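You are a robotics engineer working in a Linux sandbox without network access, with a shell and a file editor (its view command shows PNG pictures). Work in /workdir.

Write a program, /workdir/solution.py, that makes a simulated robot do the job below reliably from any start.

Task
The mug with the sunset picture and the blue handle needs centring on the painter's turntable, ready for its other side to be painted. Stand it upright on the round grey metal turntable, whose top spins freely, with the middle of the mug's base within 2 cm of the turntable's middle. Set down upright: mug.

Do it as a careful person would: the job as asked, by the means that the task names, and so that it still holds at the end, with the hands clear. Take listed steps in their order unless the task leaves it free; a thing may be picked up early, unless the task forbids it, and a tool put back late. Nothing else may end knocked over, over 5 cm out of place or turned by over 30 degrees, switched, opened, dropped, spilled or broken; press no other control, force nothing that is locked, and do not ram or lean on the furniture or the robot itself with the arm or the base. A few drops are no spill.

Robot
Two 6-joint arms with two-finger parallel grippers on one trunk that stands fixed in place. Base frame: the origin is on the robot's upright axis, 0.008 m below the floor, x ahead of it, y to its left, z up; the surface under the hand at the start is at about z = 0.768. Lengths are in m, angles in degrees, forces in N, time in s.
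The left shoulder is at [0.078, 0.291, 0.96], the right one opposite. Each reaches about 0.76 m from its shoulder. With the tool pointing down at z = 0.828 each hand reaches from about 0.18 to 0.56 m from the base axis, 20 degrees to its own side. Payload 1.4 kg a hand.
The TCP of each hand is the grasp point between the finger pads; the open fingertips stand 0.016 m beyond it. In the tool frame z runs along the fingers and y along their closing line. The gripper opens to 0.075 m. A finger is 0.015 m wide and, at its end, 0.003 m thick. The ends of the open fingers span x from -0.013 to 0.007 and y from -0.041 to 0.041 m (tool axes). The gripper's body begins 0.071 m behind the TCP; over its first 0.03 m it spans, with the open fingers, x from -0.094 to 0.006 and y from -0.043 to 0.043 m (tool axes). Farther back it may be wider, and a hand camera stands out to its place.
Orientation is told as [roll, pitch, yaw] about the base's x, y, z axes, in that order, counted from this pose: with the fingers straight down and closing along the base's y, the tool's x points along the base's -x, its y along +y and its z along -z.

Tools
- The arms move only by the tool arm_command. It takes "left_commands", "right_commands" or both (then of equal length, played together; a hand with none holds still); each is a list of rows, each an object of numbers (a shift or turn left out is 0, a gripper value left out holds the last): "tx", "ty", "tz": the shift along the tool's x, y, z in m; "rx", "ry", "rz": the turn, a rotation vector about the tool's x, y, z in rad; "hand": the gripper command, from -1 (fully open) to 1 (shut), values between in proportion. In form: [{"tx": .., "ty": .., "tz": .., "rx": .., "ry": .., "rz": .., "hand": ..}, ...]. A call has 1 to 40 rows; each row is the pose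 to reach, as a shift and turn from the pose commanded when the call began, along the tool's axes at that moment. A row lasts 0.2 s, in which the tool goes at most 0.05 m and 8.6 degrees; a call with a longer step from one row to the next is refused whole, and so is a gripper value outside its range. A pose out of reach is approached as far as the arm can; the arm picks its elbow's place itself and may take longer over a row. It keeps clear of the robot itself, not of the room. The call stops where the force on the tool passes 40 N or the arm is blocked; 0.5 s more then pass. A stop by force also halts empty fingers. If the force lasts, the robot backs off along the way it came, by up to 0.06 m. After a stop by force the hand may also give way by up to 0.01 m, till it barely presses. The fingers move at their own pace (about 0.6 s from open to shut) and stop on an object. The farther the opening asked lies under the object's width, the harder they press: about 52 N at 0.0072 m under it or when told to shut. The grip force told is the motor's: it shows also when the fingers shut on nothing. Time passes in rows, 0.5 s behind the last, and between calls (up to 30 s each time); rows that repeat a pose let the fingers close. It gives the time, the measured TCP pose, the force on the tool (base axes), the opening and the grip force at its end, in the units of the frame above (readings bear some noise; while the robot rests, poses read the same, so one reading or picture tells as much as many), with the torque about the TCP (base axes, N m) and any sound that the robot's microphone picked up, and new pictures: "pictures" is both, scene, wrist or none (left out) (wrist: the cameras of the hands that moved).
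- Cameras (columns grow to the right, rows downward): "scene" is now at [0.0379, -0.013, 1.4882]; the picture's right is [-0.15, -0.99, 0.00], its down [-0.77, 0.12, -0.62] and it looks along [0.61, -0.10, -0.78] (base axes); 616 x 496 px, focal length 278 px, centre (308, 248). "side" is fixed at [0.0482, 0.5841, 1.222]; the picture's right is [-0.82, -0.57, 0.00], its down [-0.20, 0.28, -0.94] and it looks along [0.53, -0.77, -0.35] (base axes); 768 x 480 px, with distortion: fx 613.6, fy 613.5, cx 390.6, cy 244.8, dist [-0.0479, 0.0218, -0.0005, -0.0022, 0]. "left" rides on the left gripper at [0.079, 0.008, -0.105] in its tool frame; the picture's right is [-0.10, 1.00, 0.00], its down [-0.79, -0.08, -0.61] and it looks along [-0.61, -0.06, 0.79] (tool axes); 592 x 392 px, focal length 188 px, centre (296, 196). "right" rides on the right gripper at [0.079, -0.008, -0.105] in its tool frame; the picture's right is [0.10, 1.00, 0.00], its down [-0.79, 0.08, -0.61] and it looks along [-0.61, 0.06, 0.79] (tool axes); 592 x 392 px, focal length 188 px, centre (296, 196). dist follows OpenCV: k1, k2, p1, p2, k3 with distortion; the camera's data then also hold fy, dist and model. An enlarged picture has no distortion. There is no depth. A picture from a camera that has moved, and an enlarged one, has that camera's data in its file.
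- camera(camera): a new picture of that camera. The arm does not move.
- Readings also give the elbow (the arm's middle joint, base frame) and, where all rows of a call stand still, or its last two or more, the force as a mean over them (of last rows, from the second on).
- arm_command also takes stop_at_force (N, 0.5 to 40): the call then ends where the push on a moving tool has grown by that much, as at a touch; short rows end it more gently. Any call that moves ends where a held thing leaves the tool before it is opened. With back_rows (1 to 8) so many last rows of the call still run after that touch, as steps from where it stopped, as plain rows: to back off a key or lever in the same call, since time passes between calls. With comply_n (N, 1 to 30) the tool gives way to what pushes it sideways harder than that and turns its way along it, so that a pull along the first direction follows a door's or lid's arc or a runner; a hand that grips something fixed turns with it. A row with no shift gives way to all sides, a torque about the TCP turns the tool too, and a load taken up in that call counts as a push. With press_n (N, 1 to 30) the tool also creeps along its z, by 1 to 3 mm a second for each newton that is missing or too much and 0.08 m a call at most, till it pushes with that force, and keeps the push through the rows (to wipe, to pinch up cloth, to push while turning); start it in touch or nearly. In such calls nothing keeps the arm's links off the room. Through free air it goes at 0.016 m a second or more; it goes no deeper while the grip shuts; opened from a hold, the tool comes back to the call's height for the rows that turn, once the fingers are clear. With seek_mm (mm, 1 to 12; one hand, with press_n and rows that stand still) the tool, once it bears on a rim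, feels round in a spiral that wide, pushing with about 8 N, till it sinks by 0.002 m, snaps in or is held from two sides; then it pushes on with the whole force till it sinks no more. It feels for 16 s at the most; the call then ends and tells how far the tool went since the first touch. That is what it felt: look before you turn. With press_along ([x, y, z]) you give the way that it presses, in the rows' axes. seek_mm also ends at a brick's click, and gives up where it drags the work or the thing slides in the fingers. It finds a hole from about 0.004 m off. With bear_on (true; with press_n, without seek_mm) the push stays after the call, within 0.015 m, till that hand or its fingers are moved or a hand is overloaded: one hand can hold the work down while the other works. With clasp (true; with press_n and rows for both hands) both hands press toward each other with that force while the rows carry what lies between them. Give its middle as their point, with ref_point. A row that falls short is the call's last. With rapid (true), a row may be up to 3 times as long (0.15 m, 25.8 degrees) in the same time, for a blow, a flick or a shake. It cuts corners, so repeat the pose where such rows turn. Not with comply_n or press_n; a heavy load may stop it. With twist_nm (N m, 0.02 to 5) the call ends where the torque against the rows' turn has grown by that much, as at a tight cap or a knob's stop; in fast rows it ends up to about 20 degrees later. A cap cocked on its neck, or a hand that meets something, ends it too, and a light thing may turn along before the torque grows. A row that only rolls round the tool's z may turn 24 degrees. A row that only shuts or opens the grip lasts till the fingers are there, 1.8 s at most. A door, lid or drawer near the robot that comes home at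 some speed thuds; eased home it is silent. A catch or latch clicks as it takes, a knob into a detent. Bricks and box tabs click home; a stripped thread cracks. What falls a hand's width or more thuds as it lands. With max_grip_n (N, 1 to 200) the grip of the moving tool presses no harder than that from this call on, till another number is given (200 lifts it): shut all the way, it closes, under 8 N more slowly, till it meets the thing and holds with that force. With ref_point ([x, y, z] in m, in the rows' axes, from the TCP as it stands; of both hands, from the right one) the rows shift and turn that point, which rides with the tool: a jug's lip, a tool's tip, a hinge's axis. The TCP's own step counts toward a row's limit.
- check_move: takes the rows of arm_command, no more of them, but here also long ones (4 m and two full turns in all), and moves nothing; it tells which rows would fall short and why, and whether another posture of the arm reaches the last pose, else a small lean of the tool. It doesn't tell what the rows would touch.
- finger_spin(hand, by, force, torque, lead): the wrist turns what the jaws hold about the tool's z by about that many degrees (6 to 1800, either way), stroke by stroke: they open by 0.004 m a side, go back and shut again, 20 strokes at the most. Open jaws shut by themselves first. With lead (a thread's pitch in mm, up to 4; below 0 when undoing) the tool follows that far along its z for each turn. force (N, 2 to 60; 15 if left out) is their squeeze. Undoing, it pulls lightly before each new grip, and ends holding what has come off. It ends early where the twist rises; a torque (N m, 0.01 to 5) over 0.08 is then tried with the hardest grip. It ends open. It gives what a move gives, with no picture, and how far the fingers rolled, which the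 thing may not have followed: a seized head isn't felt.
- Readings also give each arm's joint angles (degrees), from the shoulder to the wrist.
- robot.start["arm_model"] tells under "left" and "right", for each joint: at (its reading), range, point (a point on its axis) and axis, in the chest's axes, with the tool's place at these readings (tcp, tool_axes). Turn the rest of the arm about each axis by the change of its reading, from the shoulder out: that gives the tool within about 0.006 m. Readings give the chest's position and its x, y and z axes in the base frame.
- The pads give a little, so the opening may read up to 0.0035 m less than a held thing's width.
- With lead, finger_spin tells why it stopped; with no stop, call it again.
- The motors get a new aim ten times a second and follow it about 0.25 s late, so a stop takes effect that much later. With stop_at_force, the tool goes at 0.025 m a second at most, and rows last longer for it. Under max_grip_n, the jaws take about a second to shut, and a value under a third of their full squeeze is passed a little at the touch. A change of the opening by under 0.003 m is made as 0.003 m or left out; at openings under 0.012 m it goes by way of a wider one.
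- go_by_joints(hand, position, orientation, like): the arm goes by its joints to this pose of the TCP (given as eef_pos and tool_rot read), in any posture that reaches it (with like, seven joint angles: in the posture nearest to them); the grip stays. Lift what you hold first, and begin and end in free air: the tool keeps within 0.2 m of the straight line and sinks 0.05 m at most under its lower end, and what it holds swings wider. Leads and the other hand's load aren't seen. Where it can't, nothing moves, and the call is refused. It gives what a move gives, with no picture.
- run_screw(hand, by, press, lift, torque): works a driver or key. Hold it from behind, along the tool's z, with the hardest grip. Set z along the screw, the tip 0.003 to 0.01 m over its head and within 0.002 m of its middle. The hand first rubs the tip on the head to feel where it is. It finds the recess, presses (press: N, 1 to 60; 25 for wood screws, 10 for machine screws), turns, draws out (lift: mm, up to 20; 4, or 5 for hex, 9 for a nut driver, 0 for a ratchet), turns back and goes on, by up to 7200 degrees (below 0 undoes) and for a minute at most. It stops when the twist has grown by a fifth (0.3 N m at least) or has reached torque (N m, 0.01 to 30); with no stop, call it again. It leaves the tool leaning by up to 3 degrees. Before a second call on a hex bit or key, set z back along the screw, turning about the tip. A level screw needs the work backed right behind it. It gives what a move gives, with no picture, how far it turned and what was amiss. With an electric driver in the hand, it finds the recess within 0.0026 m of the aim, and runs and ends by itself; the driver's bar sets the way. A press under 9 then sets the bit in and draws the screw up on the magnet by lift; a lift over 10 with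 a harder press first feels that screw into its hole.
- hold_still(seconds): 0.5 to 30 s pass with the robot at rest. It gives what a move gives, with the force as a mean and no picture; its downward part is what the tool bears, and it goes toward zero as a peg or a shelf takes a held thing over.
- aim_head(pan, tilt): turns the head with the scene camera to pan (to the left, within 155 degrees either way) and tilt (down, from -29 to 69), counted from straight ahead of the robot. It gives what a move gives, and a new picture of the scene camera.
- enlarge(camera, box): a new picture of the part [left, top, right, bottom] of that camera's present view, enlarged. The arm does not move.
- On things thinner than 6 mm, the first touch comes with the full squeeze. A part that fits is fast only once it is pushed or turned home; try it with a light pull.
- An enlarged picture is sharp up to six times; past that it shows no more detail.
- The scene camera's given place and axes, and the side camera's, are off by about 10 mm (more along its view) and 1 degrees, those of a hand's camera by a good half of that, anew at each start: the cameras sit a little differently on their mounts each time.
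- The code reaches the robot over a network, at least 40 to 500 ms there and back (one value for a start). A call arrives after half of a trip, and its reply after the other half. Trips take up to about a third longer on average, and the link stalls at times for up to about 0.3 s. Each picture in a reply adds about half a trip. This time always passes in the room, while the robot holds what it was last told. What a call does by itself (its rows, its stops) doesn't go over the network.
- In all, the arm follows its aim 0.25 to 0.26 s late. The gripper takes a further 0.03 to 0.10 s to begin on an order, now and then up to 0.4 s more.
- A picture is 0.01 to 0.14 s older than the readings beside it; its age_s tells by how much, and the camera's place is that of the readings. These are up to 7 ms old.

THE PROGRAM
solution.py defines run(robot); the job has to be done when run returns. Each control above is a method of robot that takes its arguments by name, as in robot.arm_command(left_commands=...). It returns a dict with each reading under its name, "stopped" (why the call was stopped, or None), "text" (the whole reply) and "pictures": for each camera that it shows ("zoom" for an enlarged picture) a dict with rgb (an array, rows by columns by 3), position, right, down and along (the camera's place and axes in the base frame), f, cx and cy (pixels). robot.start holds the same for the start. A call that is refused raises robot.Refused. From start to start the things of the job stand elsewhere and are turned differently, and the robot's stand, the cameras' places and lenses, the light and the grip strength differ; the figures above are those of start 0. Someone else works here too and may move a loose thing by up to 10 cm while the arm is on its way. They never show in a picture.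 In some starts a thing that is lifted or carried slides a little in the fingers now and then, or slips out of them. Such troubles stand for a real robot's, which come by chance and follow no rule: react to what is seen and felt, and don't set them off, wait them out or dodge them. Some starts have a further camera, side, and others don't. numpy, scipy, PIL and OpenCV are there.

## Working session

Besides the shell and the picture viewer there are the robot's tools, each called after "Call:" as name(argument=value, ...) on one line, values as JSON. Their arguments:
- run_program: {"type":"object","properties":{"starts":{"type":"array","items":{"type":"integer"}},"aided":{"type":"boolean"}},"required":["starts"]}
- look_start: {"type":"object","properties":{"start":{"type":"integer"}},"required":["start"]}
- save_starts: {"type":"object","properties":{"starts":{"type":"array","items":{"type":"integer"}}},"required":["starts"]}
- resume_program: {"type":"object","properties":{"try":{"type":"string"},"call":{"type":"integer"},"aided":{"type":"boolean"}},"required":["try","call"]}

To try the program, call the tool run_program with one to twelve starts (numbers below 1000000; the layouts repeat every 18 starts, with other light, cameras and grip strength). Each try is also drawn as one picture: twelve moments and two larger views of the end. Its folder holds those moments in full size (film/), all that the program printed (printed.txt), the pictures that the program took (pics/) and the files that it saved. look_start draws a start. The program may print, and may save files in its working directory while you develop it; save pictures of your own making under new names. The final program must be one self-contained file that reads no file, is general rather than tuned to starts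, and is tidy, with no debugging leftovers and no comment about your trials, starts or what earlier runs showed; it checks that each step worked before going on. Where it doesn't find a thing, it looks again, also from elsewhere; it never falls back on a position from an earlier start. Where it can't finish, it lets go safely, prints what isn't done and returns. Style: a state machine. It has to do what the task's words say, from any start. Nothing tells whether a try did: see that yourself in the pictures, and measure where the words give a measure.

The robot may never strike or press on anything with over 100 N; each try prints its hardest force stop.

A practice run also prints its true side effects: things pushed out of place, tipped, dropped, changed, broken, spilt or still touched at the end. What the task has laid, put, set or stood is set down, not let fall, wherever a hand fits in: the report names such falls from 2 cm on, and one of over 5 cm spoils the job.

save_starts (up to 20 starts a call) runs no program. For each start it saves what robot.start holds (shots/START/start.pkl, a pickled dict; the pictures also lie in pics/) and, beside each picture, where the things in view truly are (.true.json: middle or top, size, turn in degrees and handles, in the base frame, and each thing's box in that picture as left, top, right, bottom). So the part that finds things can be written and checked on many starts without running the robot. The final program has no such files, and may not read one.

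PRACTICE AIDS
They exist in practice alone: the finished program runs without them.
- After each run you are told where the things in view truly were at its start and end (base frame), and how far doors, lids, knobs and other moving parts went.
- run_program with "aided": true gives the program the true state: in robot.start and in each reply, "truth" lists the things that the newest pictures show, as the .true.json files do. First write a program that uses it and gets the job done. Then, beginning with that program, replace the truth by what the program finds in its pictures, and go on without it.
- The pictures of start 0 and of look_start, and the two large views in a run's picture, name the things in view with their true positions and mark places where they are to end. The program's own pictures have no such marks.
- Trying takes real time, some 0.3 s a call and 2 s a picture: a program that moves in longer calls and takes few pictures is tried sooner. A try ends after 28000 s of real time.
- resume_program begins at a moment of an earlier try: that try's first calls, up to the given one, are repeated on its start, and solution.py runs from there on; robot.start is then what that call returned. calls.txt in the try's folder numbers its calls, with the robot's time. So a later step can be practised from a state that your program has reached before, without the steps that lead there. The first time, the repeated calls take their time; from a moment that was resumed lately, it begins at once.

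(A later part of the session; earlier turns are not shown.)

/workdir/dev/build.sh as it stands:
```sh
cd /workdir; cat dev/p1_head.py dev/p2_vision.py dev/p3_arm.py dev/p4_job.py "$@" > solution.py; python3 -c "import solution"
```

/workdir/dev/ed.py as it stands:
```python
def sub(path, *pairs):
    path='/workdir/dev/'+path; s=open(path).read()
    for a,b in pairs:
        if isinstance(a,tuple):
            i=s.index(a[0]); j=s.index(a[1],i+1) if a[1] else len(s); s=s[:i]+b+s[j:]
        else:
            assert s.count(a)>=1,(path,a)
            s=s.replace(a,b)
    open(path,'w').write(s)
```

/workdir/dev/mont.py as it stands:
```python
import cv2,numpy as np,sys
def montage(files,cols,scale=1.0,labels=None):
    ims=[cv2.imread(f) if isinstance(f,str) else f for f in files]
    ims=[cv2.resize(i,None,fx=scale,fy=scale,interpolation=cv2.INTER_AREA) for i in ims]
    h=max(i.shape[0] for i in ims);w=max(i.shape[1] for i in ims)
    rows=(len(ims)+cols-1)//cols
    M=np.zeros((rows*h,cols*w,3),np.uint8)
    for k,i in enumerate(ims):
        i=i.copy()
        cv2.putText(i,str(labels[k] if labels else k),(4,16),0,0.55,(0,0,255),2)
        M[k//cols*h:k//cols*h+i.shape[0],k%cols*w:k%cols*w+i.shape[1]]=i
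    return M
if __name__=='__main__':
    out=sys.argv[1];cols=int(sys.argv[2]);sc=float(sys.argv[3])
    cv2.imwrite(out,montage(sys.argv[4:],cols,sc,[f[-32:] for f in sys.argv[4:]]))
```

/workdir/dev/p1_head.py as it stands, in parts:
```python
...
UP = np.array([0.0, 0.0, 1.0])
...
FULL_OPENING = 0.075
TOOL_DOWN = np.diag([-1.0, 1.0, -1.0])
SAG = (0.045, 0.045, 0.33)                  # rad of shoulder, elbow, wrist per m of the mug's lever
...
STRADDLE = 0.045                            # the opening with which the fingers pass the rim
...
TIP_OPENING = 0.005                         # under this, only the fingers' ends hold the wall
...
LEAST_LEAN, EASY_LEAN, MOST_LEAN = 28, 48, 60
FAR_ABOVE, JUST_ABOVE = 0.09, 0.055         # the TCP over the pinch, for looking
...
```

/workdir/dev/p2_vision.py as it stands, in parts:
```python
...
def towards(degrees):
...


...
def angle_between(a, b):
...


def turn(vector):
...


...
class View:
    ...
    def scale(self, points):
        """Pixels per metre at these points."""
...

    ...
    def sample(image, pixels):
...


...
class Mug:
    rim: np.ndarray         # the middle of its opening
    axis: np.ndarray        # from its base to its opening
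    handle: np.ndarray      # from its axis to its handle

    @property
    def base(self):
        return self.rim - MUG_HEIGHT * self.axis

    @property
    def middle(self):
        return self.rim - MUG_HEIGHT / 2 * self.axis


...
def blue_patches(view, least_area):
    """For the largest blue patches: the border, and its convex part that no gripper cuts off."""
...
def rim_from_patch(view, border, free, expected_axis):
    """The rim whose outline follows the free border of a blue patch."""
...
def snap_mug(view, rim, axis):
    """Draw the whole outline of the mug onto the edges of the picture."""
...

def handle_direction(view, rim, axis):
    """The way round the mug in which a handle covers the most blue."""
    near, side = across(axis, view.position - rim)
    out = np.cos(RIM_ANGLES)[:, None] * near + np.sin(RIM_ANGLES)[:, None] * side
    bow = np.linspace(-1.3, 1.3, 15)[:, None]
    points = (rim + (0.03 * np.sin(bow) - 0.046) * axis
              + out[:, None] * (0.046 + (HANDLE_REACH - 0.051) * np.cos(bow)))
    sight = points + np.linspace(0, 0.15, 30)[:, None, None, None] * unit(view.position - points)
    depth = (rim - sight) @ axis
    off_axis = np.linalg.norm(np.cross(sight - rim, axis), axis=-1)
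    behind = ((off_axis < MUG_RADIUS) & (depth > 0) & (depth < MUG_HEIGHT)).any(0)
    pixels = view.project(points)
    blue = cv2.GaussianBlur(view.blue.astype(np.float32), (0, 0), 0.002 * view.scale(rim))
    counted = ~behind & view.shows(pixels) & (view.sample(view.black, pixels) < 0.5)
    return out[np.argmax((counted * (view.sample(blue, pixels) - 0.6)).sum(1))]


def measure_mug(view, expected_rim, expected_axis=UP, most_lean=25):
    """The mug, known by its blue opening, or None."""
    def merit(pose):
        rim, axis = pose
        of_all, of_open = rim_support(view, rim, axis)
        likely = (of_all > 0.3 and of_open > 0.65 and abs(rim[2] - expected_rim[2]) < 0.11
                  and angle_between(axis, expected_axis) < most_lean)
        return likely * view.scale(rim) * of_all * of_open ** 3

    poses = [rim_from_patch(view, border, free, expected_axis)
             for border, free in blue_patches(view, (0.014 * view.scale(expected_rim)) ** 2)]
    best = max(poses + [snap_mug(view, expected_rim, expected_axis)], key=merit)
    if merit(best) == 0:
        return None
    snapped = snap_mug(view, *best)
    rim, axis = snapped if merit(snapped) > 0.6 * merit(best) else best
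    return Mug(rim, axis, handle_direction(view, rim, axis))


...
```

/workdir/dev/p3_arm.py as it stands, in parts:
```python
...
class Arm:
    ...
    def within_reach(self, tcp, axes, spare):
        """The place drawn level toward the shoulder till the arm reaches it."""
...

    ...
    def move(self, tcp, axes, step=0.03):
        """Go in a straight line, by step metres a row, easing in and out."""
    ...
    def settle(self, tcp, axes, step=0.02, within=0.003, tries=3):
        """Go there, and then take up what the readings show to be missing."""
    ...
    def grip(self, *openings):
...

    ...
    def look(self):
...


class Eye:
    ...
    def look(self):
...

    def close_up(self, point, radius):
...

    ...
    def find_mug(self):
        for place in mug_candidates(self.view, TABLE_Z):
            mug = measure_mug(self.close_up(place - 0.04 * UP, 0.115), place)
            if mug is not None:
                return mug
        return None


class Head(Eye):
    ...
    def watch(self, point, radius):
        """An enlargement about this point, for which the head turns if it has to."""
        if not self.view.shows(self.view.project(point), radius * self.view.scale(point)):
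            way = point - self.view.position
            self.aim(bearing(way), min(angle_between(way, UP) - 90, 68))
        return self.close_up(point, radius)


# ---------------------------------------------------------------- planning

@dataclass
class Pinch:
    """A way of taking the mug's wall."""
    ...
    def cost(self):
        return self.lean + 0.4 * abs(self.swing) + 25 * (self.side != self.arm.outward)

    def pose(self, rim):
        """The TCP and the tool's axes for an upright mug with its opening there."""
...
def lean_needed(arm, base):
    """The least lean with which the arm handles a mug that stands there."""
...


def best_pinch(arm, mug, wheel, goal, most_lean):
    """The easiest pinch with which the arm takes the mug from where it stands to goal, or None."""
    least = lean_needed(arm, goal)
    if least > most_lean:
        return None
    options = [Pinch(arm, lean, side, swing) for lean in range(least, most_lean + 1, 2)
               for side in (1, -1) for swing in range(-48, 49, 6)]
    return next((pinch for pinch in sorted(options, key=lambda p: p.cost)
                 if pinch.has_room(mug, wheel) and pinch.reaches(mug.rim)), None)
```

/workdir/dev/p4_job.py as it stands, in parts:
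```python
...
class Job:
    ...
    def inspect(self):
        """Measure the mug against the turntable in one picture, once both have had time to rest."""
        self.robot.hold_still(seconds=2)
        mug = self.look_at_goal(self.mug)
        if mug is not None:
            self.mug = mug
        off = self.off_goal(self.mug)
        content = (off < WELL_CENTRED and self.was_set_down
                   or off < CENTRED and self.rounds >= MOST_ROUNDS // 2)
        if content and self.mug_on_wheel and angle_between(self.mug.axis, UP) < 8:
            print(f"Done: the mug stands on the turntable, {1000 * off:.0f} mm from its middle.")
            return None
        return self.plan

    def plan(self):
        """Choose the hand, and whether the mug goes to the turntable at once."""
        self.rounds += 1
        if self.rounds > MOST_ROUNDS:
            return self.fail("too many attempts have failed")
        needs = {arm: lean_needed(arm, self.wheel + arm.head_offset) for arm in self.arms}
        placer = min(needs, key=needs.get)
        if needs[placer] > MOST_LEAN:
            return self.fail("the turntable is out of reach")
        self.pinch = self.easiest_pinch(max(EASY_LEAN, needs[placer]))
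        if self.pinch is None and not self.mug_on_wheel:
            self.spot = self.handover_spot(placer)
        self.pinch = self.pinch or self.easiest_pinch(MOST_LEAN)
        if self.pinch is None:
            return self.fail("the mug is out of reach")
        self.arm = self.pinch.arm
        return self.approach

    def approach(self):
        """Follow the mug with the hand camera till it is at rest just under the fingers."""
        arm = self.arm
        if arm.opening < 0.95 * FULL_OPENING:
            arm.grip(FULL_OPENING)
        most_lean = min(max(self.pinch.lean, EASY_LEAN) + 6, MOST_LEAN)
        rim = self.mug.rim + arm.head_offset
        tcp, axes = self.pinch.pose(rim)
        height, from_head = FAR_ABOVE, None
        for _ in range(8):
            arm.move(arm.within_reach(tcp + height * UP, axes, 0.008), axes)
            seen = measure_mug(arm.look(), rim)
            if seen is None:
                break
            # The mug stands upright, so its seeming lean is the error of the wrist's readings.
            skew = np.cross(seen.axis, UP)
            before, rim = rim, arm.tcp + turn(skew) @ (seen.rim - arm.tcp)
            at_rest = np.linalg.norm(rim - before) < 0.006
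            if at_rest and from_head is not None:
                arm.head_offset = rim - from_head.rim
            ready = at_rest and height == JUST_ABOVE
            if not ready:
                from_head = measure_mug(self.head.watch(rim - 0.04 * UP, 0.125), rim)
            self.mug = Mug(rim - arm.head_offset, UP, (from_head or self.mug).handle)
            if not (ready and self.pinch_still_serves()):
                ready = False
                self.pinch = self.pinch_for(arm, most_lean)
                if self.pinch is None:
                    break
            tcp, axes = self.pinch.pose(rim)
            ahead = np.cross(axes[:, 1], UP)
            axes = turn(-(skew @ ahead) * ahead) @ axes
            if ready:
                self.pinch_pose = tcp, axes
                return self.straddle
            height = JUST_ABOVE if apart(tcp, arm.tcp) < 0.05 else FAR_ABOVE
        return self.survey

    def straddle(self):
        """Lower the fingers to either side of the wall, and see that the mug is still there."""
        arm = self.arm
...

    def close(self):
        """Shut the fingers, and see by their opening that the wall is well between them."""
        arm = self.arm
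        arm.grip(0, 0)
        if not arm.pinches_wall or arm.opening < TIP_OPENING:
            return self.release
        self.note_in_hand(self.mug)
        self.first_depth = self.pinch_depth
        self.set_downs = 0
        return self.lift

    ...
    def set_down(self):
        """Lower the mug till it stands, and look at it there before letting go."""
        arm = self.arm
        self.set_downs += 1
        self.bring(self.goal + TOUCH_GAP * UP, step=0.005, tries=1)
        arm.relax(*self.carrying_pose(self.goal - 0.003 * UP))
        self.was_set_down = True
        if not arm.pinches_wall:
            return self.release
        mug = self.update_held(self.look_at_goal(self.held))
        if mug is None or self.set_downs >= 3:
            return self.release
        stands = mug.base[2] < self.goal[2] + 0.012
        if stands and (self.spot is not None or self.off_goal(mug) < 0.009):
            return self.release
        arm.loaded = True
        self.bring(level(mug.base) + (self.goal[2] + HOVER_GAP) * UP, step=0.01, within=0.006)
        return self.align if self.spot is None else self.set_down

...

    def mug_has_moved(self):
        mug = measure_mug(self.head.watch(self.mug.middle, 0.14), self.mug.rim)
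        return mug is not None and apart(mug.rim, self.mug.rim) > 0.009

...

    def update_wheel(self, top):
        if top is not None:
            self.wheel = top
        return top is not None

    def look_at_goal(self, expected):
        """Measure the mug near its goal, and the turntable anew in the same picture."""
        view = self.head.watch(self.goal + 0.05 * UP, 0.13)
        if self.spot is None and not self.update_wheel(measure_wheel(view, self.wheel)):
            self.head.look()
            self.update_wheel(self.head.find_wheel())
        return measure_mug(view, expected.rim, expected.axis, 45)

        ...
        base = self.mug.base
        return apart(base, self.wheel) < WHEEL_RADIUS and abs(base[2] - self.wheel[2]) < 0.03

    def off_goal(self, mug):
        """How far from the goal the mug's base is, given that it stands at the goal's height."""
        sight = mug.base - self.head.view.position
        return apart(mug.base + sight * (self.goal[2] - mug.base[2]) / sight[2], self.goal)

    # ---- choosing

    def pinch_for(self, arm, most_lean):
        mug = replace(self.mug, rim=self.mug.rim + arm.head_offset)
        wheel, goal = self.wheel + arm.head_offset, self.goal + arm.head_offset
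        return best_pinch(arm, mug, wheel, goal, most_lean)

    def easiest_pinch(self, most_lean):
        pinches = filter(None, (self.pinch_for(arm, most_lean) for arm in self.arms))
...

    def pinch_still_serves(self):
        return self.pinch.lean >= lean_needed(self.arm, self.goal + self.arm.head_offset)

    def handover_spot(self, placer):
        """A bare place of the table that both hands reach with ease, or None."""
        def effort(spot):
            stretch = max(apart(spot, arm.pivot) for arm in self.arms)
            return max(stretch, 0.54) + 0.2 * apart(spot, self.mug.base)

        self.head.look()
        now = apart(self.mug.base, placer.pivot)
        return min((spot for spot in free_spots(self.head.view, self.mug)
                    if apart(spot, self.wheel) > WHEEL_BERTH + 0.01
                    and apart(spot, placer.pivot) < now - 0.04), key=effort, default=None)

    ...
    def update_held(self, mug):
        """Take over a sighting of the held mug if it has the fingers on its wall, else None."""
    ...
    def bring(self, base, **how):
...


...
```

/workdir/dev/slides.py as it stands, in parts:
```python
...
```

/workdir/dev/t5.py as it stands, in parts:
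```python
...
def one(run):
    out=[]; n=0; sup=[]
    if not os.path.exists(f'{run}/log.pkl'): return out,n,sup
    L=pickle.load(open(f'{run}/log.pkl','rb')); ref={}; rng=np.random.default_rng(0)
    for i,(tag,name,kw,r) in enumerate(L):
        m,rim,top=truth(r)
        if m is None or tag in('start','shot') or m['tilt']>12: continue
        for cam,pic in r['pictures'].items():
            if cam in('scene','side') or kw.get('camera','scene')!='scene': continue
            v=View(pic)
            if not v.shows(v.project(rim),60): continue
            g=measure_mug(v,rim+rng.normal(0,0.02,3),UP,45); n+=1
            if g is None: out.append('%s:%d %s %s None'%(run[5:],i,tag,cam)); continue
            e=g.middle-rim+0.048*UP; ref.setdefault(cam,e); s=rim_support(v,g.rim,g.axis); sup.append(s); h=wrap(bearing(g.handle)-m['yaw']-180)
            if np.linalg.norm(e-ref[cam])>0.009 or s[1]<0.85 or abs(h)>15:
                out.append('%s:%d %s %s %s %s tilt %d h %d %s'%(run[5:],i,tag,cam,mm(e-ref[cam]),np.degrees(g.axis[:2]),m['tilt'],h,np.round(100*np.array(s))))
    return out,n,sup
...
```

Call:
run_program(starts=[38,39,42,43,47,50], aided=true)

```text
start 38: the program ran to its end; ended at 287 s after 222 calls; force stops 0; side effects: none; picture: runs/012_start38/film.png
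truly, at the start (base frame, m): sunset mug middle [0.536, -0.1, 0.815], turned -91.0 degrees; middle of the banding wheel top [0.615, 0.108, 0.829], turned -91.0 degrees; wheel head middle [0.615, 0.108, 0.823], turned to -0.0 degrees (shut 0.0, open 360.0); banding wheel middle [0.615, 0.108, 0.787], turned -91.0 degrees; black paint marker middle [0.619, -0.292, 0.773], turned -91.0 degrees
truly, at the end (base frame, m): sunset mug middle [0.621, 0.127, 0.877], turned -107.0 degrees; middle of the banding wheel top [0.615, 0.108, 0.829], turned -102.0 degrees
truly, parts that move: wheel head turns from 0 (shut) to 360 (open) degrees: -0 at the start, -26.7 to 1.9 on the way, -11.7 at the end; nib of the black marker slides from 0 (shut) to 3 (open) mm: -0 at the start, -0 to -0 on the way, -0 at the end
survey approach straddle withdraw survey approach straddle withdraw [cycle] survey inspect approach straddle close lift set_down release withdraw survey inspect approach straddle withdraw survey inspect approach straddle withdraw survey inspect approach straddle withdraw survey inspect approach straddle withdraw survey inspect approach straddle close lift carry climb align set_down release withdraw survey inspect | None: 9
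Done: the mug stands on the turntable, 1 mm from its middle.

start 39: the program ran to its end; ended at 62 s after 54 calls; force stops 0; side effects: none; picture: runs/012_start39/film.png
truly, at the start (base frame, m): sunset mug middle [0.426, -0.155, 0.806], turned -92.0 degrees; middle of the banding wheel top [0.557, 0.066, 0.82], turned -92.0 degrees; wheel head middle [0.557, 0.066, 0.814], turned to -0.0 degrees (shut 0.0, open 360.0); banding wheel middle [0.557, 0.066, 0.778], turned -92.0 degrees; black paint marker middle [0.549, -0.334, 0.764], turned -92.0 degrees
truly, at the end (base frame, m): sunset mug middle [0.55, 0.084, 0.868], turned -66.0 degrees; middle of the banding wheel top [0.557, 0.066, 0.82], turned -98.0 degrees; black paint marker middle [0.549, -0.334, 0.764], turned -92.0 degrees
truly, parts that move: wheel head turns from 0 (shut) to 360 (open) degrees: -0 at the start, -5.4 to -0 on the way, -5.4 at the end; nib of the black marker slides from 0 (shut) to 3 (open) mm: -0 at the start, -0 to -0 on the way, -0 at the end
survey approach straddle close lift carry climb align set_down align set_down release withdraw survey inspect | None: 4
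Done: the mug stands on the turntable, 2 mm from its middle.

start 42: the program ran to its end; ended at 75 s after 62 calls; force stops 0; side effects: none; picture: runs/012_start42/film.png
truly, at the start (base frame, m): sunset mug middle [0.536, -0.002, 0.812], turned -85.0 degrees; middle of the banding wheel top [0.576, 0.168, 0.826], turned -85.0 degrees; wheel head middle [0.576, 0.168, 0.82], turned to -0.0 degrees (shut 0.0, open 360.0); banding wheel middle [0.576, 0.168, 0.784], turned -85.0 degrees
truly, at the end (base frame, m): sunset mug middle [0.569, 0.189, 0.874], turned -65.0 degrees; middle of the banding wheel top [0.576, 0.168, 0.826], turned -88.0 degrees
truly, parts that move: wheel head turns from 0 (shut) to 360 (open) degrees: -0 at the start, -3.3 to -0 on the way, -3.3 at the end
survey approach straddle withdraw [cycle] survey inspect | None: 0
Done: the mug stands on the turntable, 3 mm from its middle.

start 43: the program ran to its end; ended at 141 s after 110 calls; force stops 0; side effects: none; picture: runs/012_start43/film.png
truly, at the start (base frame, m): sunset mug middle [0.377, -0.165, 0.805], turned -90.0 degrees; middle of the banding wheel top [0.553, 0.107, 0.819], turned -90.0 degrees; wheel head middle [0.553, 0.107, 0.813], turned to -0.0 degrees (shut 0.0, open 360.0); banding wheel middle [0.553, 0.107, 0.777], turned -90.0 degrees; black paint marker middle [0.558, -0.293, 0.763], turned -90.0 degrees
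truly, at the end (base frame, m): sunset mug middle [0.541, 0.126, 0.867], turned -64.0 degrees; middle of the banding wheel top [0.553, 0.107, 0.819], turned -90.0 degrees; black paint marker middle [0.558, -0.293, 0.763], turned -90.0 degrees
truly, parts that move: wheel head turns from 0 (shut) to 360 (open) degrees: -0 at the start, -0 to 0.6 on the way, 0.6 at the end; nib of the black marker slides from 0 (shut) to 3 (open) mm: -0 at the start, -0 to -0 on the way, -0 at the end
survey approach straddle close lift carry climb release withdraw survey approach straddle close lift carry climb put_back set_down release withdraw [cycle] survey inspect | None: 13
climb was interrupted: stopped in row 4 (left hand): the held thing left the tool; the com
Done: the mug stands on the turntable, 3 mm from its middle.

start 47: the program ran to its end; ended at 57 s after 47 calls; force stops 0; side effects: none; picture: runs/012_start47/film.png
truly, at the start (base frame, m): sunset mug middle [0.541, -0.06, 0.81], turned -83.0 degrees; middle of the banding wheel top [0.532, 0.16, 0.824], turned -83.0 degrees; wheel head middle [0.532, 0.16, 0.818], turned to -0.0 degrees (shut 0.0, open 360.0); banding wheel middle [0.532, 0.16, 0.782], turned -83.0 degrees; black paint marker middle [0.587, -0.236, 0.769], turned -83.0 degrees
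truly, at the end (base frame, m): sunset mug middle [0.518, 0.18, 0.872], turned -62.0 degrees; middle of the banding wheel top [0.532, 0.16, 0.824], turned -85.0 degrees; wheel head middle [0.532, 0.16, 0.818], turned to -1.2 degrees (shut 0.0, open 360.0)
truly, parts that move: wheel head turns from 0 (shut) to 360 (open) degrees: -0 at the start, -1.2 to -0 on the way, -1.2 at the end; nib of the black marker slides from 0 (shut) to 3 (open) mm: -0 at the start, -0 to -0 on the way, -0 at the end
[cycle] survey inspect | None: 7
Done: the mug stands on the turntable, 5 mm from its middle.

start 50: the program ran to its end; ended at 92 s after 78 calls; force stops 0; side effects: none; picture: runs/012_start50/film.png
truly, at the start (base frame, m): sunset mug middle [0.521, -0.2, 0.818], turned -89.0 degrees; middle of the banding wheel top [0.57, 0.1, 0.832], turned -89.0 degrees; wheel head middle [0.57, 0.1, 0.825], turned to -0.0 degrees (shut 0.0, open 360.0); banding wheel middle [0.57, 0.1, 0.79], turned -89.0 degrees
truly, at the end (base frame, m): sunset mug middle [0.562, 0.12, 0.88], turned -69.0 degrees; middle of the banding wheel top [0.57, 0.1, 0.832], turned -90.0 degrees; black paint marker middle [0.583, -0.3, 0.776], turned -89.0 degrees
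truly, parts that move: wheel head turns from 0 (shut) to 360 (open) degrees: -0 at the start, -0.9 to -0 on the way, -0.9 at the end; nib of the black marker slides from 0 (shut) to 3 (open) mm: -0 at the start, -0 to -0 on the way, -0 at the end
[relay] [cycle] survey inspect | None: 8
Done: the mug stands on the turntable, 1 mm from its middle.
```

```bash
cd /workdir && sed -n 3,135p runs/012_start38/trace.txt | grep -v "best_pinch None\|survey/\|/look\|withdraw/" | cut -c1-110; python3 - <<'EOF'
import pickle,sys,cv2
sys.path.insert(0,'/workdir/dev')
from mont import montage
ims=[];lab=[]
for run in ('012_start38','012_start43','012_start47'):
    L=pickle.load(open(f'/workdir/runs/{run}/log.pkl','rb')); done=set()
    for i,(t,n,k,r) in enumerate(L):
        if n=='enlarge' and t in('approach','straddle','lift','align') and t not in done:
            done.add(t); ims.append(r['pictures']['zoom']['rgb'][...,::-1]); lab.append(f'{run[-2:]} {i} {t}')
cv2.imwrite('/workdir/dev/m1.png',montage(ims,4,0.5,lab))
EOF
```

```text
    measure_mug base [548 -144 749] lean [-0.1  1.6] h91
    measure_wheel [625 88 807]
    best_pinch ('left', 48, -1, 0)
#6 approach/move l t13 [521 -164 924] [  0 -49 -45] o75.0 | mug [536 -121 767] y-91 t0 w-91 
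    measure_mug base [537 -113 763] lean [ 2.9 -1.5] h157
    measure_mug base [550 -145 748] lean [-0.4  1.8] h91
    best_pinch ('left', 44, -1, 0)
#9 approach/move l t16 [520 -147 899] [ -1 -45 -44] o75.0 | mug [536 -121 767] y-91 t0 w-91 
    measure_mug base [539 -112 762] lean [ 3.  -1.7] h78
#11 straddle/grip l t18 [519 -147 898] [ -1 -45 -44] o45.0 | mug [536 -121 767] y-91 t0 w-91 
#12 straddle/move l t18 [520 -146 891] [ -1 -45 -44] o45.0 | mug [536 -121 767] y-91 t0 w-91 
#13 straddle/move l t20 [521 -144 886] [ -1 -44 -43] o45.0 | mug [536 -121 767] y-91 t0 w-91 
    measure_mug base [540 -141 764] lean [-1.2  1.7] h-63
    measure_mug base [548 -144 749] lean [-0.1  1.5] h91
    measure_wheel [625 88 807]
    best_pinch ('left', 44, -1, 0)
#21 approach/grip l t31 [249 437 1028] [0 0 0] o75.0 | mug [536 -121 767] y-91 t0 w-91 
#22 approach/move l t36 [517 -136 937] [ -1 -45 -43] o75.0 | mug [536 -121 767] y-91 t0 w-91 
    measure_mug base [536 -113 762] lean [ 2.5 -1.6] h79
    measure_mug base [547 -143 752] lean [-0.3  1.5] h86
    best_pinch ('left', 44, -1, 0)
#25 approach/move l t38 [522 -143 903] [ -1 -45 -43] o75.0 | mug [536 -121 767] y-91 t0 w-91 
    measure_mug base [536 -114 762] lean [ 2.9 -1.8] h80
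#27 straddle/grip l t41 [521 -143 900] [ -1 -44 -43] o45.0 | mug [536 -121 767] y-91 t0 w-91 
#28 straddle/move l t42 [522 -144 892] [ -1 -45 -43] o45.0 | mug [536 -121 767] y-91 t0 w-91 
#29 straddle/move l t43 [520 -146 884] [ -1 -44 -43] o45.0 | mug [536 -121 767] y-91 t0 w-91 
    measure_mug base [570 -146 712] lean [ 2.9 -1.4] h-56
    measure_mug base [548 -144 749] lean [-0.1  1.6] h91
    measure_wheel [625 88 807]
    best_pinch ('left', 44, -1, 0)
#37 approach/grip l t54 [250 439 1028] [0 0 0] o75.0 | mug [536 -121 767] y-91 t0 w-91 
#38 approach/move l t60 [518 -141 931] [ -1 -45 -43] o75.0 | mug [536 -121 767] y-91 t0 w-91 
    measure_mug base [536 -113 762] lean [ 2.6 -1.6] h80
    measure_mug base [548 -144 750] lean [-0.2  1.7] h91
    best_pinch ('left', 44, -1, 0)
#41 approach/move l t62 [520 -145 903] [ -1 -44 -43] o75.0 | mug [536 -121 767] y-91 t0 w-91 
    measure_mug base [538 -114 762] lean [ 2.8 -1.6] h81
#43 straddle/grip l t65 [520 -143 894] [ -1 -44 -43] o45.0 | mug [536 -121 767] y-91 t0 w-91 
#44 straddle/move l t66 [522 -144 891] [ -1 -45 -43] o45.0 | mug [536 -121 767] y-91 t0 w-91 
#45 straddle/move l t66 [520 -145 886] [ -1 -44 -43] o45.0 | mug [536 -121 767] y-91 t0 w-91 
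    measure_mug base [542 -137 757] lean [ 0.7 -1. ] h-61
#47 straddle/move l t69 [521 -146 842] [ -1 -44 -43] o45.0 | mug [536 -121 767] y-91 t0 w-91 
    measure_mug None
#49 straddle/move l t70 [521 -146 842] [ -1 -44 -43] o45.0 | mug [536 -121 767] y-91 t0 w-91 
#50 straddle/move l t71 [520 -145 837] [ -1 -44 -43] o45.0 | mug [536 -121 767] y-91 t0 w-91 
#51 close/grip l t72 [518 -146 838] [ -2 -44 -43] o10.2 | mug [534 -121 768] y-90 t1 w-91 
#52 lift/move l t74 [516 -145 852] [ -3 -43 -42] o8.4 | mug [535 -123 779] y-94 t5 w-91 
#53 lift/move l t75 [516 -146 855] [ -3 -43 -42] o8.4 | mug [535 -123 781] y-94 t5 w-91 
#54 lift/move l t76 [518 -147 862] [ -3 -44 -42] o8.4 | mug [536 -125 788] y-94 t5 w-91 
    measure_mug None
    slid 0 False
    measure_wheel [625 88 807]
#57 carry/move l t78 [535 -103 865] [ -2 -44 -38] o8.4 | mug [551 -80 792] y-90 t6 w-91 
    measure_mug None
    slid 0 False
#59 climb/move l t80 [534 -105 919] [ -2 -44 -39] o8.4 | mug [552 -80 847] y-90 t6 w-91 
    measure_mug None
    slid 0 False
#61 climb/move l t83 [608 72 924] [ -2 -44 -21] o7.8 | mug [619 101 851] y-74 t9 w-91 
    measure_wheel [625 88 807]
    measure_mug None
#63 align/move l t84 [609 72 918] [ -2 -44 -21] o7.5 | mug [620 101 846] y-74 t10 w-91 
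#64 align/move l t85 [608 74 911] [ -2 -44 -21] o7.5 | mug [618 103 839] y-74 t10 w-91 
    measure_wheel [625 88 807]
    measure_mug None
#66 set_down/move l t87 [608 75 905] [ -2 -44 -21] o7.5 | mug [618 103 833] y-74 t10 w-91 
#67 set_down/move l t88 [608 75 905] [ -2 -44 -21] o7.5 | mug [618 103 833] y-74 t10 w-91 
#68 set_down/move l t90 [607 75 903] [ -2 -44 -21] o7.5 | mug [619 104 833] y-74 t10 w-89 
    measure_wheel [625 88 807]
    measure_mug None
#70 release/grip l t92 [610 74 902] [ -2 -45 -21] o45.0 | mug [622 98 829] y-96 t0 w-109 
    measure_mug base [633 78 806] lean [0.1 1.6] h79
    measure_wheel [625 88 807]
    measure_wheel [625 88 807]
    measure_mug base [634 78 805] lean [0.1 1.6] h79
    best_pinch ('left', 40, -1, 0)
#80 approach/grip l t106 [252 439 1026] [0 0 0] o75.0 | mug [621 98 829] y-104 t0 w-117 
#81 approach/move l t111 [606 76 985] [  0 -40 -22] o75.0 | mug [621 98 829] y-104 t0 w-117 
    measure_mug base [617 101 824] lean [ 3.4 -0.9] h74
    measure_mug base [633 78 805] lean [0.1 1.6] h79
    best_pinch ('left', 40, -1, 0)
#84 approach/move l t113 [613 67 962] [ -1 -40 -23] o75.0 | mug [621 98 829] y-104 t0 w-117 
    measure_mug base [619 100 824] lean [ 3.6 -0.8] h76
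#86 straddle/grip l t115 [613 67 958] [ -1 -40 -22] o45.0 | mug [621 98 829] y-104 t0 w-117 
#87 straddle/move l t116 [614 67 947] [ -1 -40 -22] o45.0 | mug [621 98 829] y-104 t0 w-117 
#88 straddle/move l t117 [613 64 945] [ -1 -40 -23] o45.0 | mug [621 98 829] y-104 t0 w-117 
    measure_mug base [639 81 798] lean [0.8 0.2] h77
#90 straddle/move l t119 [613 64 902] [ -1 -40 -23] o45.0 | mug [621 98 829] y-104 t0 w-117 
    measure_mug None
#92 straddle/move l t120 [613 64 901] [ -1 -40 -23] o45.0 | mug [621 98 829] y-104 t0 w-117 
#93 close/grip l t122 [614 64 901] [ -1 -40 -22] o8.4 | mug [620 97 830] y-104 t1 w-117 
#94 lift/move l t124 [612 63 924] [ -2 -40 -22] o7.5 | mug [620 94 849] y-106 t2 w-117 
    measure_mug base [647 78 811] lean [-1.   1.8] h74
    slid 16 True
#96 set_down/move l t126 [600 60 914] [ -2 -37 -22] o7.5 | mug [608 92 838] y-106 t0 w-117 
#97 set_down/move l t127 [600 62 917] [  0 -37 -22] o7.5 | mug [607 93 843] y-106 t1 w-117 
#98 set_down/move l t130 [593 64 904] [ -1 -36 -22] o7.5 | mug [600 95 830] y-106 t1 w-114 
    measure_mug base [619 79 795] lean [ 2.2 -0.1] h77
#100 release/grip l t132 [592 64 904] [ -1 -36 -22] o44.7 | mug [599 95 829] y-106 t0 w-115 
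    measure_mug base [611 75 806] lean [0.2 1.6] h74
    measure_wheel [625 88 807]
    measure_wheel [625 88 807]
    measure_mug base [611 75 806] lean [0.1 1.6] h74
    best_pinch ('left', 38, -1, 0)
#109 approach/grip l t145 [251 438 1026] [-1  0  0] o74.7 | mug [599 95 829] y-106 t0 w-115 
#110 approach/move l t149 [586 65 996] [  0 -38 -24] o74.7 | mug [599 95 829] y-106 t0 w-115 
```

View /workdir/dev/m1.png

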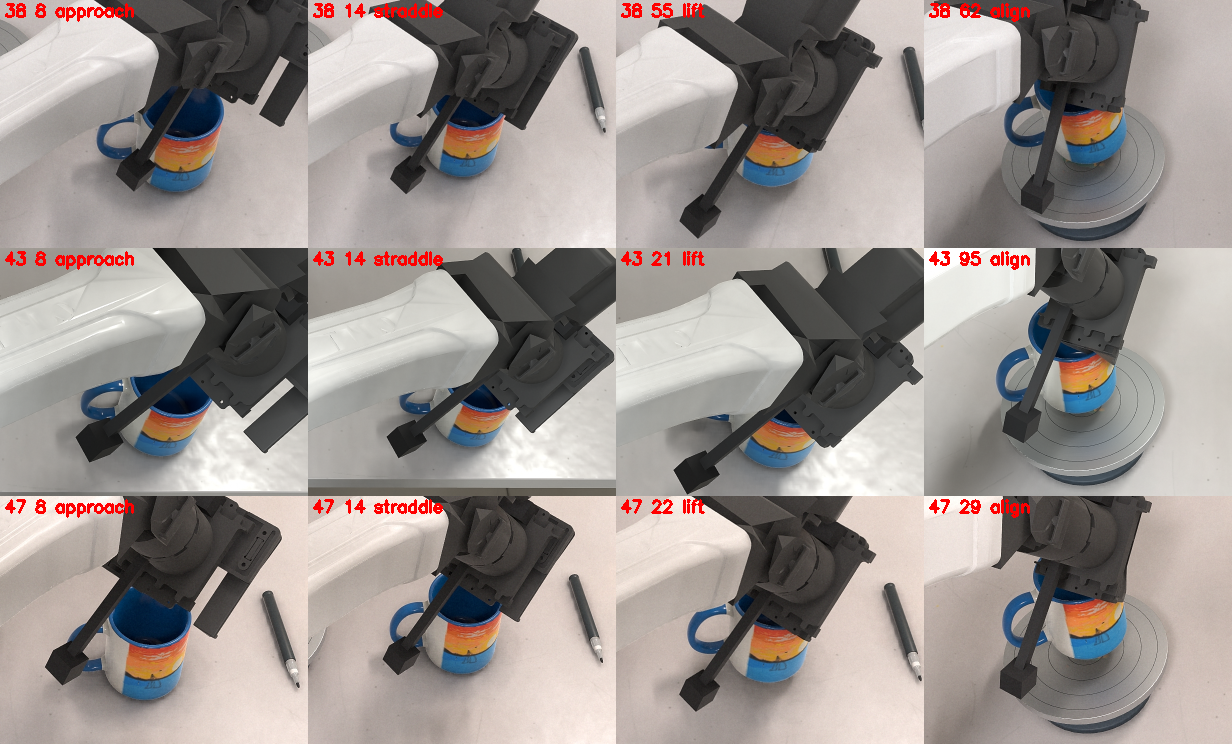

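```bash
cd /workdir && python3 - <<'EOF'
import sys; sys.path.insert(0,'/workdir/dev')
from ed import sub
sub('p2_vision.py',
('''def handle_direction(view, rim, axis):
    """The way round the mug in which a handle covers the most blue."""''','''def handle_direction(view, rim, axis, known):
    """The way round the mug in which a handle covers the most blue; if hidden, the known one."""'''),
('''    return out[np.argmax((counted * (view.sample(blue, pixels) - 0.6)).sum(1))]
''','''    cover = (counted * (view.sample(blue, pixels) - 0.6)).sum(1)
    return known if known is not None and cover.max() < 1.5 else out[np.argmax(cover)]
'''),
('def measure_mug(view, expected_rim, expected_axis=UP, most_lean=25):','def measure_mug(view, expected, most_lean=25):'),
('''        likely = (of_all > 0.3 and of_open > 0.65 and abs(rim[2] - expected_rim[2]) < 0.11
                  and angle_between(axis, expected_axis) < most_lean)
''','''        likely = (of_all > 0.45 and of_open > 0.65 and abs(rim[2] - expected.rim[2]) < 0.11
                  and angle_between(axis, expected.axis) < most_lean)
'''),
('''    poses = [rim_from_patch(view, border, free, expected_axis)
             for border, free in blue_patches(view, (0.014 * view.scale(expected_rim)) ** 2)]
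    best = max(poses + [snap_mug(view, expected_rim, expected_axis)], key=merit)
''','''    poses = [rim_from_patch(view, border, free, expected.axis)
             for border, free in blue_patches(view, (0.014 * view.scale(expected.rim)) ** 2)]
    best = max(poses + [snap_mug(view, expected.rim, expected.axis)], key=merit)
'''),
('handle_direction(view, rim, axis))','handle_direction(view, rim, axis, expected.handle))'),
('''    handle: np.ndarray      # from its axis to its handle''','''    handle: np.ndarray      # from its axis to its handle; None while unknown'''))
sub('p3_arm.py',
('measure_mug(self.close_up(place - 0.04 * UP, 0.115), place)','measure_mug(self.close_up(place - 0.04 * UP, 0.115), Mug(place, UP, None))'),
(' + 25 * (self.side != self.arm.outward)',''),
('def best_pinch(arm, mug, wheel, goal, most_lean):','def best_pinch(arm, side, mug, wheel, goal, most_lean):'),
('               for side in (1, -1) for swing','               for swing'))
sub('p4_job.py',
('''        self.pinch = self.pinch or self.easiest_pinch(MOST_LEAN)
''','''        self.pinch = (self.pinch or self.easiest_pinch(MOST_LEAN)
                      or self.easiest_pinch(MOST_LEAN, outer_wall=False))
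'''),
(('    def pinch_for','    def pinch_still'),'''    def pinch_for(self, arm, side, most_lean):
        mug = replace(self.mug, rim=self.mug.rim + arm.head_offset)
        wheel, goal = self.wheel + arm.head_offset, self.goal + arm.head_offset
        return best_pinch(arm, side, mug, wheel, goal, most_lean)

    def easiest_pinch(self, most_lean, outer_wall=True):
        """Of both hands. At the wall on its arm's own side, a hand leaves the head a clear view."""
        pinches = (self.pinch_for(arm, arm.outward if outer_wall else -arm.outward, most_lean)
                   for arm in self.arms)
        return min(filter(None, pinches), key=lambda pinch: pinch.cost, default=None)

'''),
(('    def approach(self):','    def close(self):'),'''    def approach(self):
        """Follow the mug with the hand camera till it is at rest just under the fingers."""
        arm = self.arm
        if arm.opening < 0.95 * FULL_OPENING:
            arm.grip(FULL_OPENING)
        side, most_lean = self.pinch.side, min(max(self.pinch.lean, EASY_LEAN) + 6, MOST_LEAN)
        rim = self.mug.rim + arm.head_offset
        tcp, axes = self.pinch.pose(rim)
        height, from_head = FAR_ABOVE, self.mug
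        for _ in range(8):
            arm.move(arm.within_reach(tcp + height * UP, axes, 0.008), axes)
            seen = measure_mug(arm.look(), replace(self.mug, rim=rim))
            if seen is None:
                break
            # The mug stands upright, so its seeming lean is the error of the wrist's readings.
            skew = np.cross(seen.axis, UP)
            before, rim = rim, arm.tcp + turn(skew) @ (seen.rim - arm.tcp)
            at_rest = height == JUST_ABOVE and np.linalg.norm(rim - before) < 0.006
            if at_rest and np.linalg.norm(rim - from_head.rim) < MOST_HEAD_OFFSET:
                arm.head_offset = rim - from_head.rim
            self.mug = Mug(rim - arm.head_offset, UP, from_head.handle)
            ready = at_rest and self.pinch.lean >= lean_needed(arm, self.goal + arm.head_offset)
            if not ready:
                from_head = self.look_at_mug(self.mug) or from_head
                self.mug.handle = from_head.handle
                self.pinch = self.pinch_for(arm, side, most_lean)
                if self.pinch is None:
                    break
            tcp, axes = self.pinch.pose(rim)
            ahead = np.cross(axes[:, 1], UP)
            axes = turn(-(skew @ ahead) * ahead) @ axes
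            if ready:
                self.pinch_pose = tcp, axes
                return self.straddle
            height = JUST_ABOVE if apart(tcp, arm.tcp) < 0.05 else FAR_ABOVE
        return self.survey

    def straddle(self):
        """Lower the fingers to either side of the wall, and see that the mug is still there."""
        arm = self.arm
        tcp, axes = self.pinch_pose
        arm.grip(STRADDLE)
        arm.settle(tcp + (JUST_ABOVE - 0.007) * UP, axes, tries=1)
        if not self.mug_has_moved():
            arm.move(tcp, axes, 0.008)
            if not self.mug_has_moved() and arm.settle(tcp, axes, tries=2) < 0.009:
                return self.close
        return self.withdraw

'''),
(('    def pinch_still_serves','    def handover_spot'),''),
(('    def mug_has_moved','    def update_wheel'),'''    def look_at_mug(self, expected):
        return measure_mug(self.head.watch(expected.middle, 0.125), expected, 45)

    def mug_has_moved(self):
        mug = self.look_at_mug(self.mug)
        if mug is None:
            self.head.look()
            mug = self.head.find_mug()
        return mug is not None and self.head.apart(mug.rim, self.mug.rim) > 0.009

    def has_slid(self, allowed):
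        """Look at the held mug: has it sunk by more than this in the fingers?"""
        self.update_held(self.look_at_mug(self.held))
        return self.first_depth - self.pinch_depth > allowed or self.arm.opening < TIP_OPENING

'''),
('measure_mug(view, expected.rim, expected.axis, 45)','measure_mug(view, expected, 45)'),
(('    def off_goal','    # ---- choosing'),''),
('self.off_goal(self.mug)','self.head.apart(self.mug.base, self.wheel)'),
('self.off_goal(mug)','self.head.apart(mug.base, self.wheel)'))
sub('p3_arm.py',
('''        return self.close_up(point, radius)
''','''        return self.close_up(point, radius)

    def apart(self, seen, place):
        """How far a seen point is from a place whose height it is known to have."""
        sight = seen - self.view.position
        return apart(seen + sight * (place[2] - seen[2]) / sight[2], place)
'''))
sub('p1_head.py',('''TOOL_DOWN =''','''MOST_HEAD_OFFSET = 0.055                    # between the head camera's places and an arm's readings
TOOL_DOWN ='''))
for f,a in (('t5.py','rim+rng.normal(0,0.02,3)'),('t8.py','rim')):
    sub(f,('measure_mug(v,%s,UP,45)'%a,'measure_mug(v,Mug(%s,UP,None),45)'%a))
EOF
cat > dev/extra_b.py <<'EOF'
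def EXTRA(job):
    # first placement lands off centre: opens the fingers low over a random place of the turntable
    rng=np.random.default_rng(int(1e4*job.robot.start['left_eef_pos'][0]+1e5*job.robot.start['pictures']['scene']['position'][2]))
    align=job.align
    def off_align():
        job.align=align
        job.bring(job.wheel+rng.uniform(0.02,0.06)*towards(rng.uniform(0,360))+0.02*UP,step=0.01)
        return job.release
    job.align=off_align
EOF
sh dev/build.sh dev/harness.py dev/extra_b.py
```

```text
(no output)
```

Call:
run_program(starts=[38,40,41,44,45,49], aided=true)

```text
start 38: the program ran to its end; ended at 96 s after 79 calls; force stops 0; side effects: none; picture: runs/013_start38/film.png
truly, at the start (base frame, m): sunset mug middle [0.536, -0.1, 0.815], turned -91.0 degrees; middle of the banding wheel top [0.615, 0.108, 0.829], turned -91.0 degrees; wheel head middle [0.615, 0.108, 0.823], turned to -0.0 degrees (shut 0.0, open 360.0); banding wheel middle [0.615, 0.108, 0.787], turned -91.0 degrees; black paint marker middle [0.619, -0.292, 0.773], turned -91.0 degrees
truly, at the end (base frame, m): sunset mug middle [0.605, 0.123, 0.877], turned -65.0 degrees; middle of the banding wheel top [0.615, 0.108, 0.829], turned -79.0 degrees
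truly, parts that move: wheel head turns from 0 (shut) to 360 (open) degrees: -0 at the start, -0.5 to 11.6 on the way, 11.6 at the end
survey approach straddle close lift carry climb off_align release withdraw survey inspect approach straddle close lift carry climb align set_down release withdraw survey inspect | None: 0
Done: the mug stands on the turntable, 4 mm from its middle.

start 40: the program ran to its end; ended at 91 s after 73 calls; force stops 0; side effects: none; picture: runs/013_start40/film.png
truly, at the start (base frame, m): sunset mug middle [0.495, -0.129, 0.808], turned -94.0 degrees; middle of the banding wheel top [0.574, 0.098, 0.822], turned -94.0 degrees; wheel head middle [0.574, 0.098, 0.816], turned to -0.0 degrees (shut 0.0, open 360.0); banding wheel middle [0.574, 0.098, 0.78], turned -94.0 degrees; black paint marker middle [0.557, -0.302, 0.767], turned -94.0 degrees
truly, at the end (base frame, m): sunset mug middle [0.565, 0.117, 0.87], turned -71.0 degrees; middle of the banding wheel top [0.574, 0.098, 0.822], turned -91.0 degrees; black paint marker middle [0.557, -0.302, 0.767], turned -94.0 degrees
truly, parts that move: wheel head turns from 0 (shut) to 360 (open) degrees: -0 at the start, -5.1 to 2.2 on the way, 2.2 at the end; nib of the black marker slides from 0 (shut) to 3 (open) mm: -0 at the start, -0 to -0 on the way, -0 at the end; hair dryer switch slides from 0 (shut) to 16 (open) mm: -0 at the start, -0 to -0 on the way, -0 at the end
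survey approach straddle close lift carry climb off_align release withdraw survey inspect approach straddle close lift carry climb align set_down release withdraw survey inspect | None: 0
Done: the mug stands on the turntable, 1 mm from its middle.

start 41: the program ran to its end; ended at 118 s after 85 calls; force stops 0; side effects: none; picture: runs/013_start41/film.png
truly, at the start (base frame, m): sunset mug middle [0.497, -0.153, 0.808], turned -94.0 degrees; middle of the banding wheel top [0.628, 0.09, 0.822], turned -94.0 degrees; wheel head middle [0.628, 0.09, 0.816], turned to -0.0 degrees (shut 0.0, open 360.0); banding wheel middle [0.628, 0.09, 0.78], turned -94.0 degrees
truly, at the end (base frame, m): sunset mug middle [0.613, 0.107, 0.87], turned -63.0 degrees; middle of the banding wheel top [0.628, 0.09, 0.822], turned -94.0 degrees
truly, parts that move: wheel head turns from 0 (shut) to 360 (open) degrees: -0 at the start, -3.1 to 0.2 on the way, 0.2 at the end; nib of the black marker slides from 0 (shut) to 3 (open) mm: -0 at the start, -0 to -0 on the way, -0 at the end
survey approach straddle close lift carry climb off_align release withdraw survey inspect approach straddle close lift carry climb align set_down release withdraw survey inspect | None: 0
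Done: the mug stands on the turntable, 5 mm from its middle.

start 44: the program ran to its end; ended at 135 s after 103 calls; force stops 0; side effects: none; picture: runs/013_start44/film.png
truly, at the start (base frame, m): sunset mug middle [0.469, -0.182, 0.806], turned -88.0 degrees; middle of the banding wheel top [0.542, 0.128, 0.82], turned -88.0 degrees; wheel head middle [0.542, 0.128, 0.814], turned to -0.0 degrees (shut 0.0, open 360.0); banding wheel middle [0.542, 0.128, 0.778], turned -88.0 degrees; black paint marker middle [0.565, -0.271, 0.764], turned -88.0 degrees
truly, at the end (base frame, m): sunset mug middle [0.518, 0.138, 0.868], turned -26.0 degrees; middle of the banding wheel top [0.542, 0.128, 0.82], turned -55.0 degrees; black paint marker middle [0.565, -0.271, 0.764], turned -88.0 degrees
truly, parts that move: wheel head turns from 0 (shut) to 360 (open) degrees: -0 at the start, -0 to 32.8 on the way, 32.8 at the end; nib of the black marker slides from 0 (shut) to 3 (open) mm: -0 at the start, -0 to -0 on the way, -0 at the end; hair dryer switch slides from 0 (shut) to 16 (open) mm: -0 at the start, -0 to -0 on the way, -0 at the end
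survey approach straddle close lift carry climb off_align release withdraw survey inspect approach straddle close lift set_down release withdraw survey inspect approach straddle close lift carry climb align set_down release withdraw survey inspect | None: 0
Done: the mug stands on the turntable, 5 mm from its middle.

start 45: the program ran to its end; ended at 81 s after 74 calls; force stops 0; side effects: none; picture: runs/013_start45/film.png
truly, at the start (base frame, m): sunset mug middle [0.479, -0.135, 0.817], turned -89.0 degrees; middle of the banding wheel top [0.606, 0.157, 0.831], turned -89.0 degrees; wheel head middle [0.606, 0.157, 0.825], turned to -0.0 degrees (shut 0.0, open 360.0); banding wheel middle [0.606, 0.157, 0.789], turned -89.0 degrees
truly, at the end (base frame, m): sunset mug middle [0.594, 0.172, 0.879], turned -51.0 degrees; middle of the banding wheel top [0.606, 0.157, 0.831], turned -69.0 degrees
truly, parts that move: wheel head turns from 0 (shut) to 360 (open) degrees: -0 at the start, -0 to 20 on the way, 20 at the end; nib of the black marker slides from 0 (shut) to 3 (open) mm: -0 at the start, -0 to -0 on the way, -0 at the end
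survey approach straddle close lift carry climb off_align release withdraw survey inspect approach straddle close lift carry climb align set_down release withdraw survey inspect | None: 0
Done: the mug stands on the turntable, 2 mm from its middle.

start 49: the program ran to its end; ended at 92 s after 81 calls; force stops 0; side effects: none; picture: runs/013_start49/film.png
truly, at the start (base frame, m): sunset mug middle [0.502, -0.138, 0.804], turned -92.0 degrees; middle of the banding wheel top [0.619, 0.075, 0.818], turned -92.0 degrees; wheel head middle [0.619, 0.075, 0.812], turned to -0.0 degrees (shut 0.0, open 360.0); banding wheel middle [0.619, 0.075, 0.776], turned -92.0 degrees
truly, at the end (base frame, m): sunset mug middle [0.598, 0.061, 0.866], turned 40.0 degrees; middle of the banding wheel top [0.619, 0.075, 0.818], turned 16.0 degrees
truly, parts that move: wheel head turns from 0 (shut) to 360 (open) degrees: -0 at the start, -0 to 108.2 on the way, 108.2 at the end; nib of the black marker slides from 0 (shut) to 3 (open) mm: -0 at the start, -0 to -0 on the way, -0 at the end
survey approach straddle close lift carry climb off_align release withdraw survey inspect approach straddle close lift carry climb align set_down release withdraw survey inspect | None: 0
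Done: the mug stands on the turntable, 5 mm from its middle.
```

```bash
cd /workdir && python3 dev/slides.py '013*44'; grep -B8 -A8 "True" runs/013_start44/trace.txt | cut -c1-110; echo; awk '/off_align/{f=1} f' runs/013_start49/trace.txt | grep '^#' | cut -c1-110 | awk '{if ($NF!=p) print; p=$NF}'
```

```text
013_start44  l lean48 F53 o10.8: climb-4(o10.6 F53 t1)
   l lean28 F53 o6.9: lift+28(o4.8 F53 t2)
   l lean27 F53 o6.9: climb+3(o6.9 F53 t1)
#48 straddle/move l t65 [568 189 937] [  2 -28 -13] o44.8 | mug [561 156 820] y-27 t0 w-77 
    measure_mug base [566 164 808] lean [ 0.5 -0.2] h151
#50 straddle/move l t68 [568 189 895] [  2 -28 -13] o44.8 | mug [561 156 820] y-27 t0 w-77 
    measure_mug base [566 164 808] lean [ 0.5 -0.2] h151
#52 straddle/move l t69 [568 189 895] [  2 -28 -13] o44.8 | mug [561 156 820] y-27 t0 w-77 
#53 close/grip l t71 [570 190 895] [  3 -29 -13] o6.9 | mug [563 154 821] y-27 t3 w-79 
#54 lift/move l t73 [571 191 925] [  3 -29 -14] o4.8 | mug [568 156 822] y-18 t2 w-71 
    measure_mug base [576 165 810] lean [-1.4 -1.5] h160
    slid 27 True
#56 set_down/move l t74 [568 192 925] [  2 -28 -14] o4.8 | mug [563 155 822] y-18 t1 w-71 
#57 set_down/move l t75 [566 192 928] [  2 -28 -13] o4.8 | mug [561 154 826] y-18 t1 w-71 
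#58 set_down/move l t78 [563 193 921] [  2 -28 -13] o4.8 | mug [557 155 820] y-18 t0 w-71 
    measure_mug base [563 163 808] lean [ 0.4 -0.2] h161
#60 release/grip l t80 [562 193 921] [  2 -28 -13] o45.4 | mug [558 155 820] y-18 t0 w-71 
#61 withdraw/move l t82 [562 192 979] [  2 -28 -13] o45.4 | mug [558 155 820] y-18 t0 w-71 
#62 survey/move l t86 [251 440 1025] [0 0 0] o45.4 | mug [558 155 820] y-18 t0 w-71 
    measure_mug base [563 163 808] lean [ 0.5 -0.2] h161

#30 off_align/move l t34 [661 60 947] [  0 -48 -22] o8.7 | mug [643 31 862] y-71 t4 w-92 
#34 release/grip l t39 [666 52 942] [ -1 -49 -22] o44.6 | mug [675 61 818] y-4 t0 w-38 
#35 withdraw/move l t40 [643 60 990] [ -1 -48 -22] o44.6 | mug [671 100 818] y36 t0 w3 
#36 withdraw/move l t41 [644 60 992] [ -1 -48 -22] o44.6 | mug [667 106 818] y43 t0 w10 
#58 lift/move l t68 [685 137 928] [  5 -50 -19] o10.1 | mug [671 110 842] y45 t0 w14 
#70 set_down/move l t78 [632 102 904] [  5 -49 -23] o9.9 | mug [614 74 819] y40 t0 w16 
```

```bash
cd /workdir && sh dev/build.sh dev/harness.py
```

```text
(no output)
```

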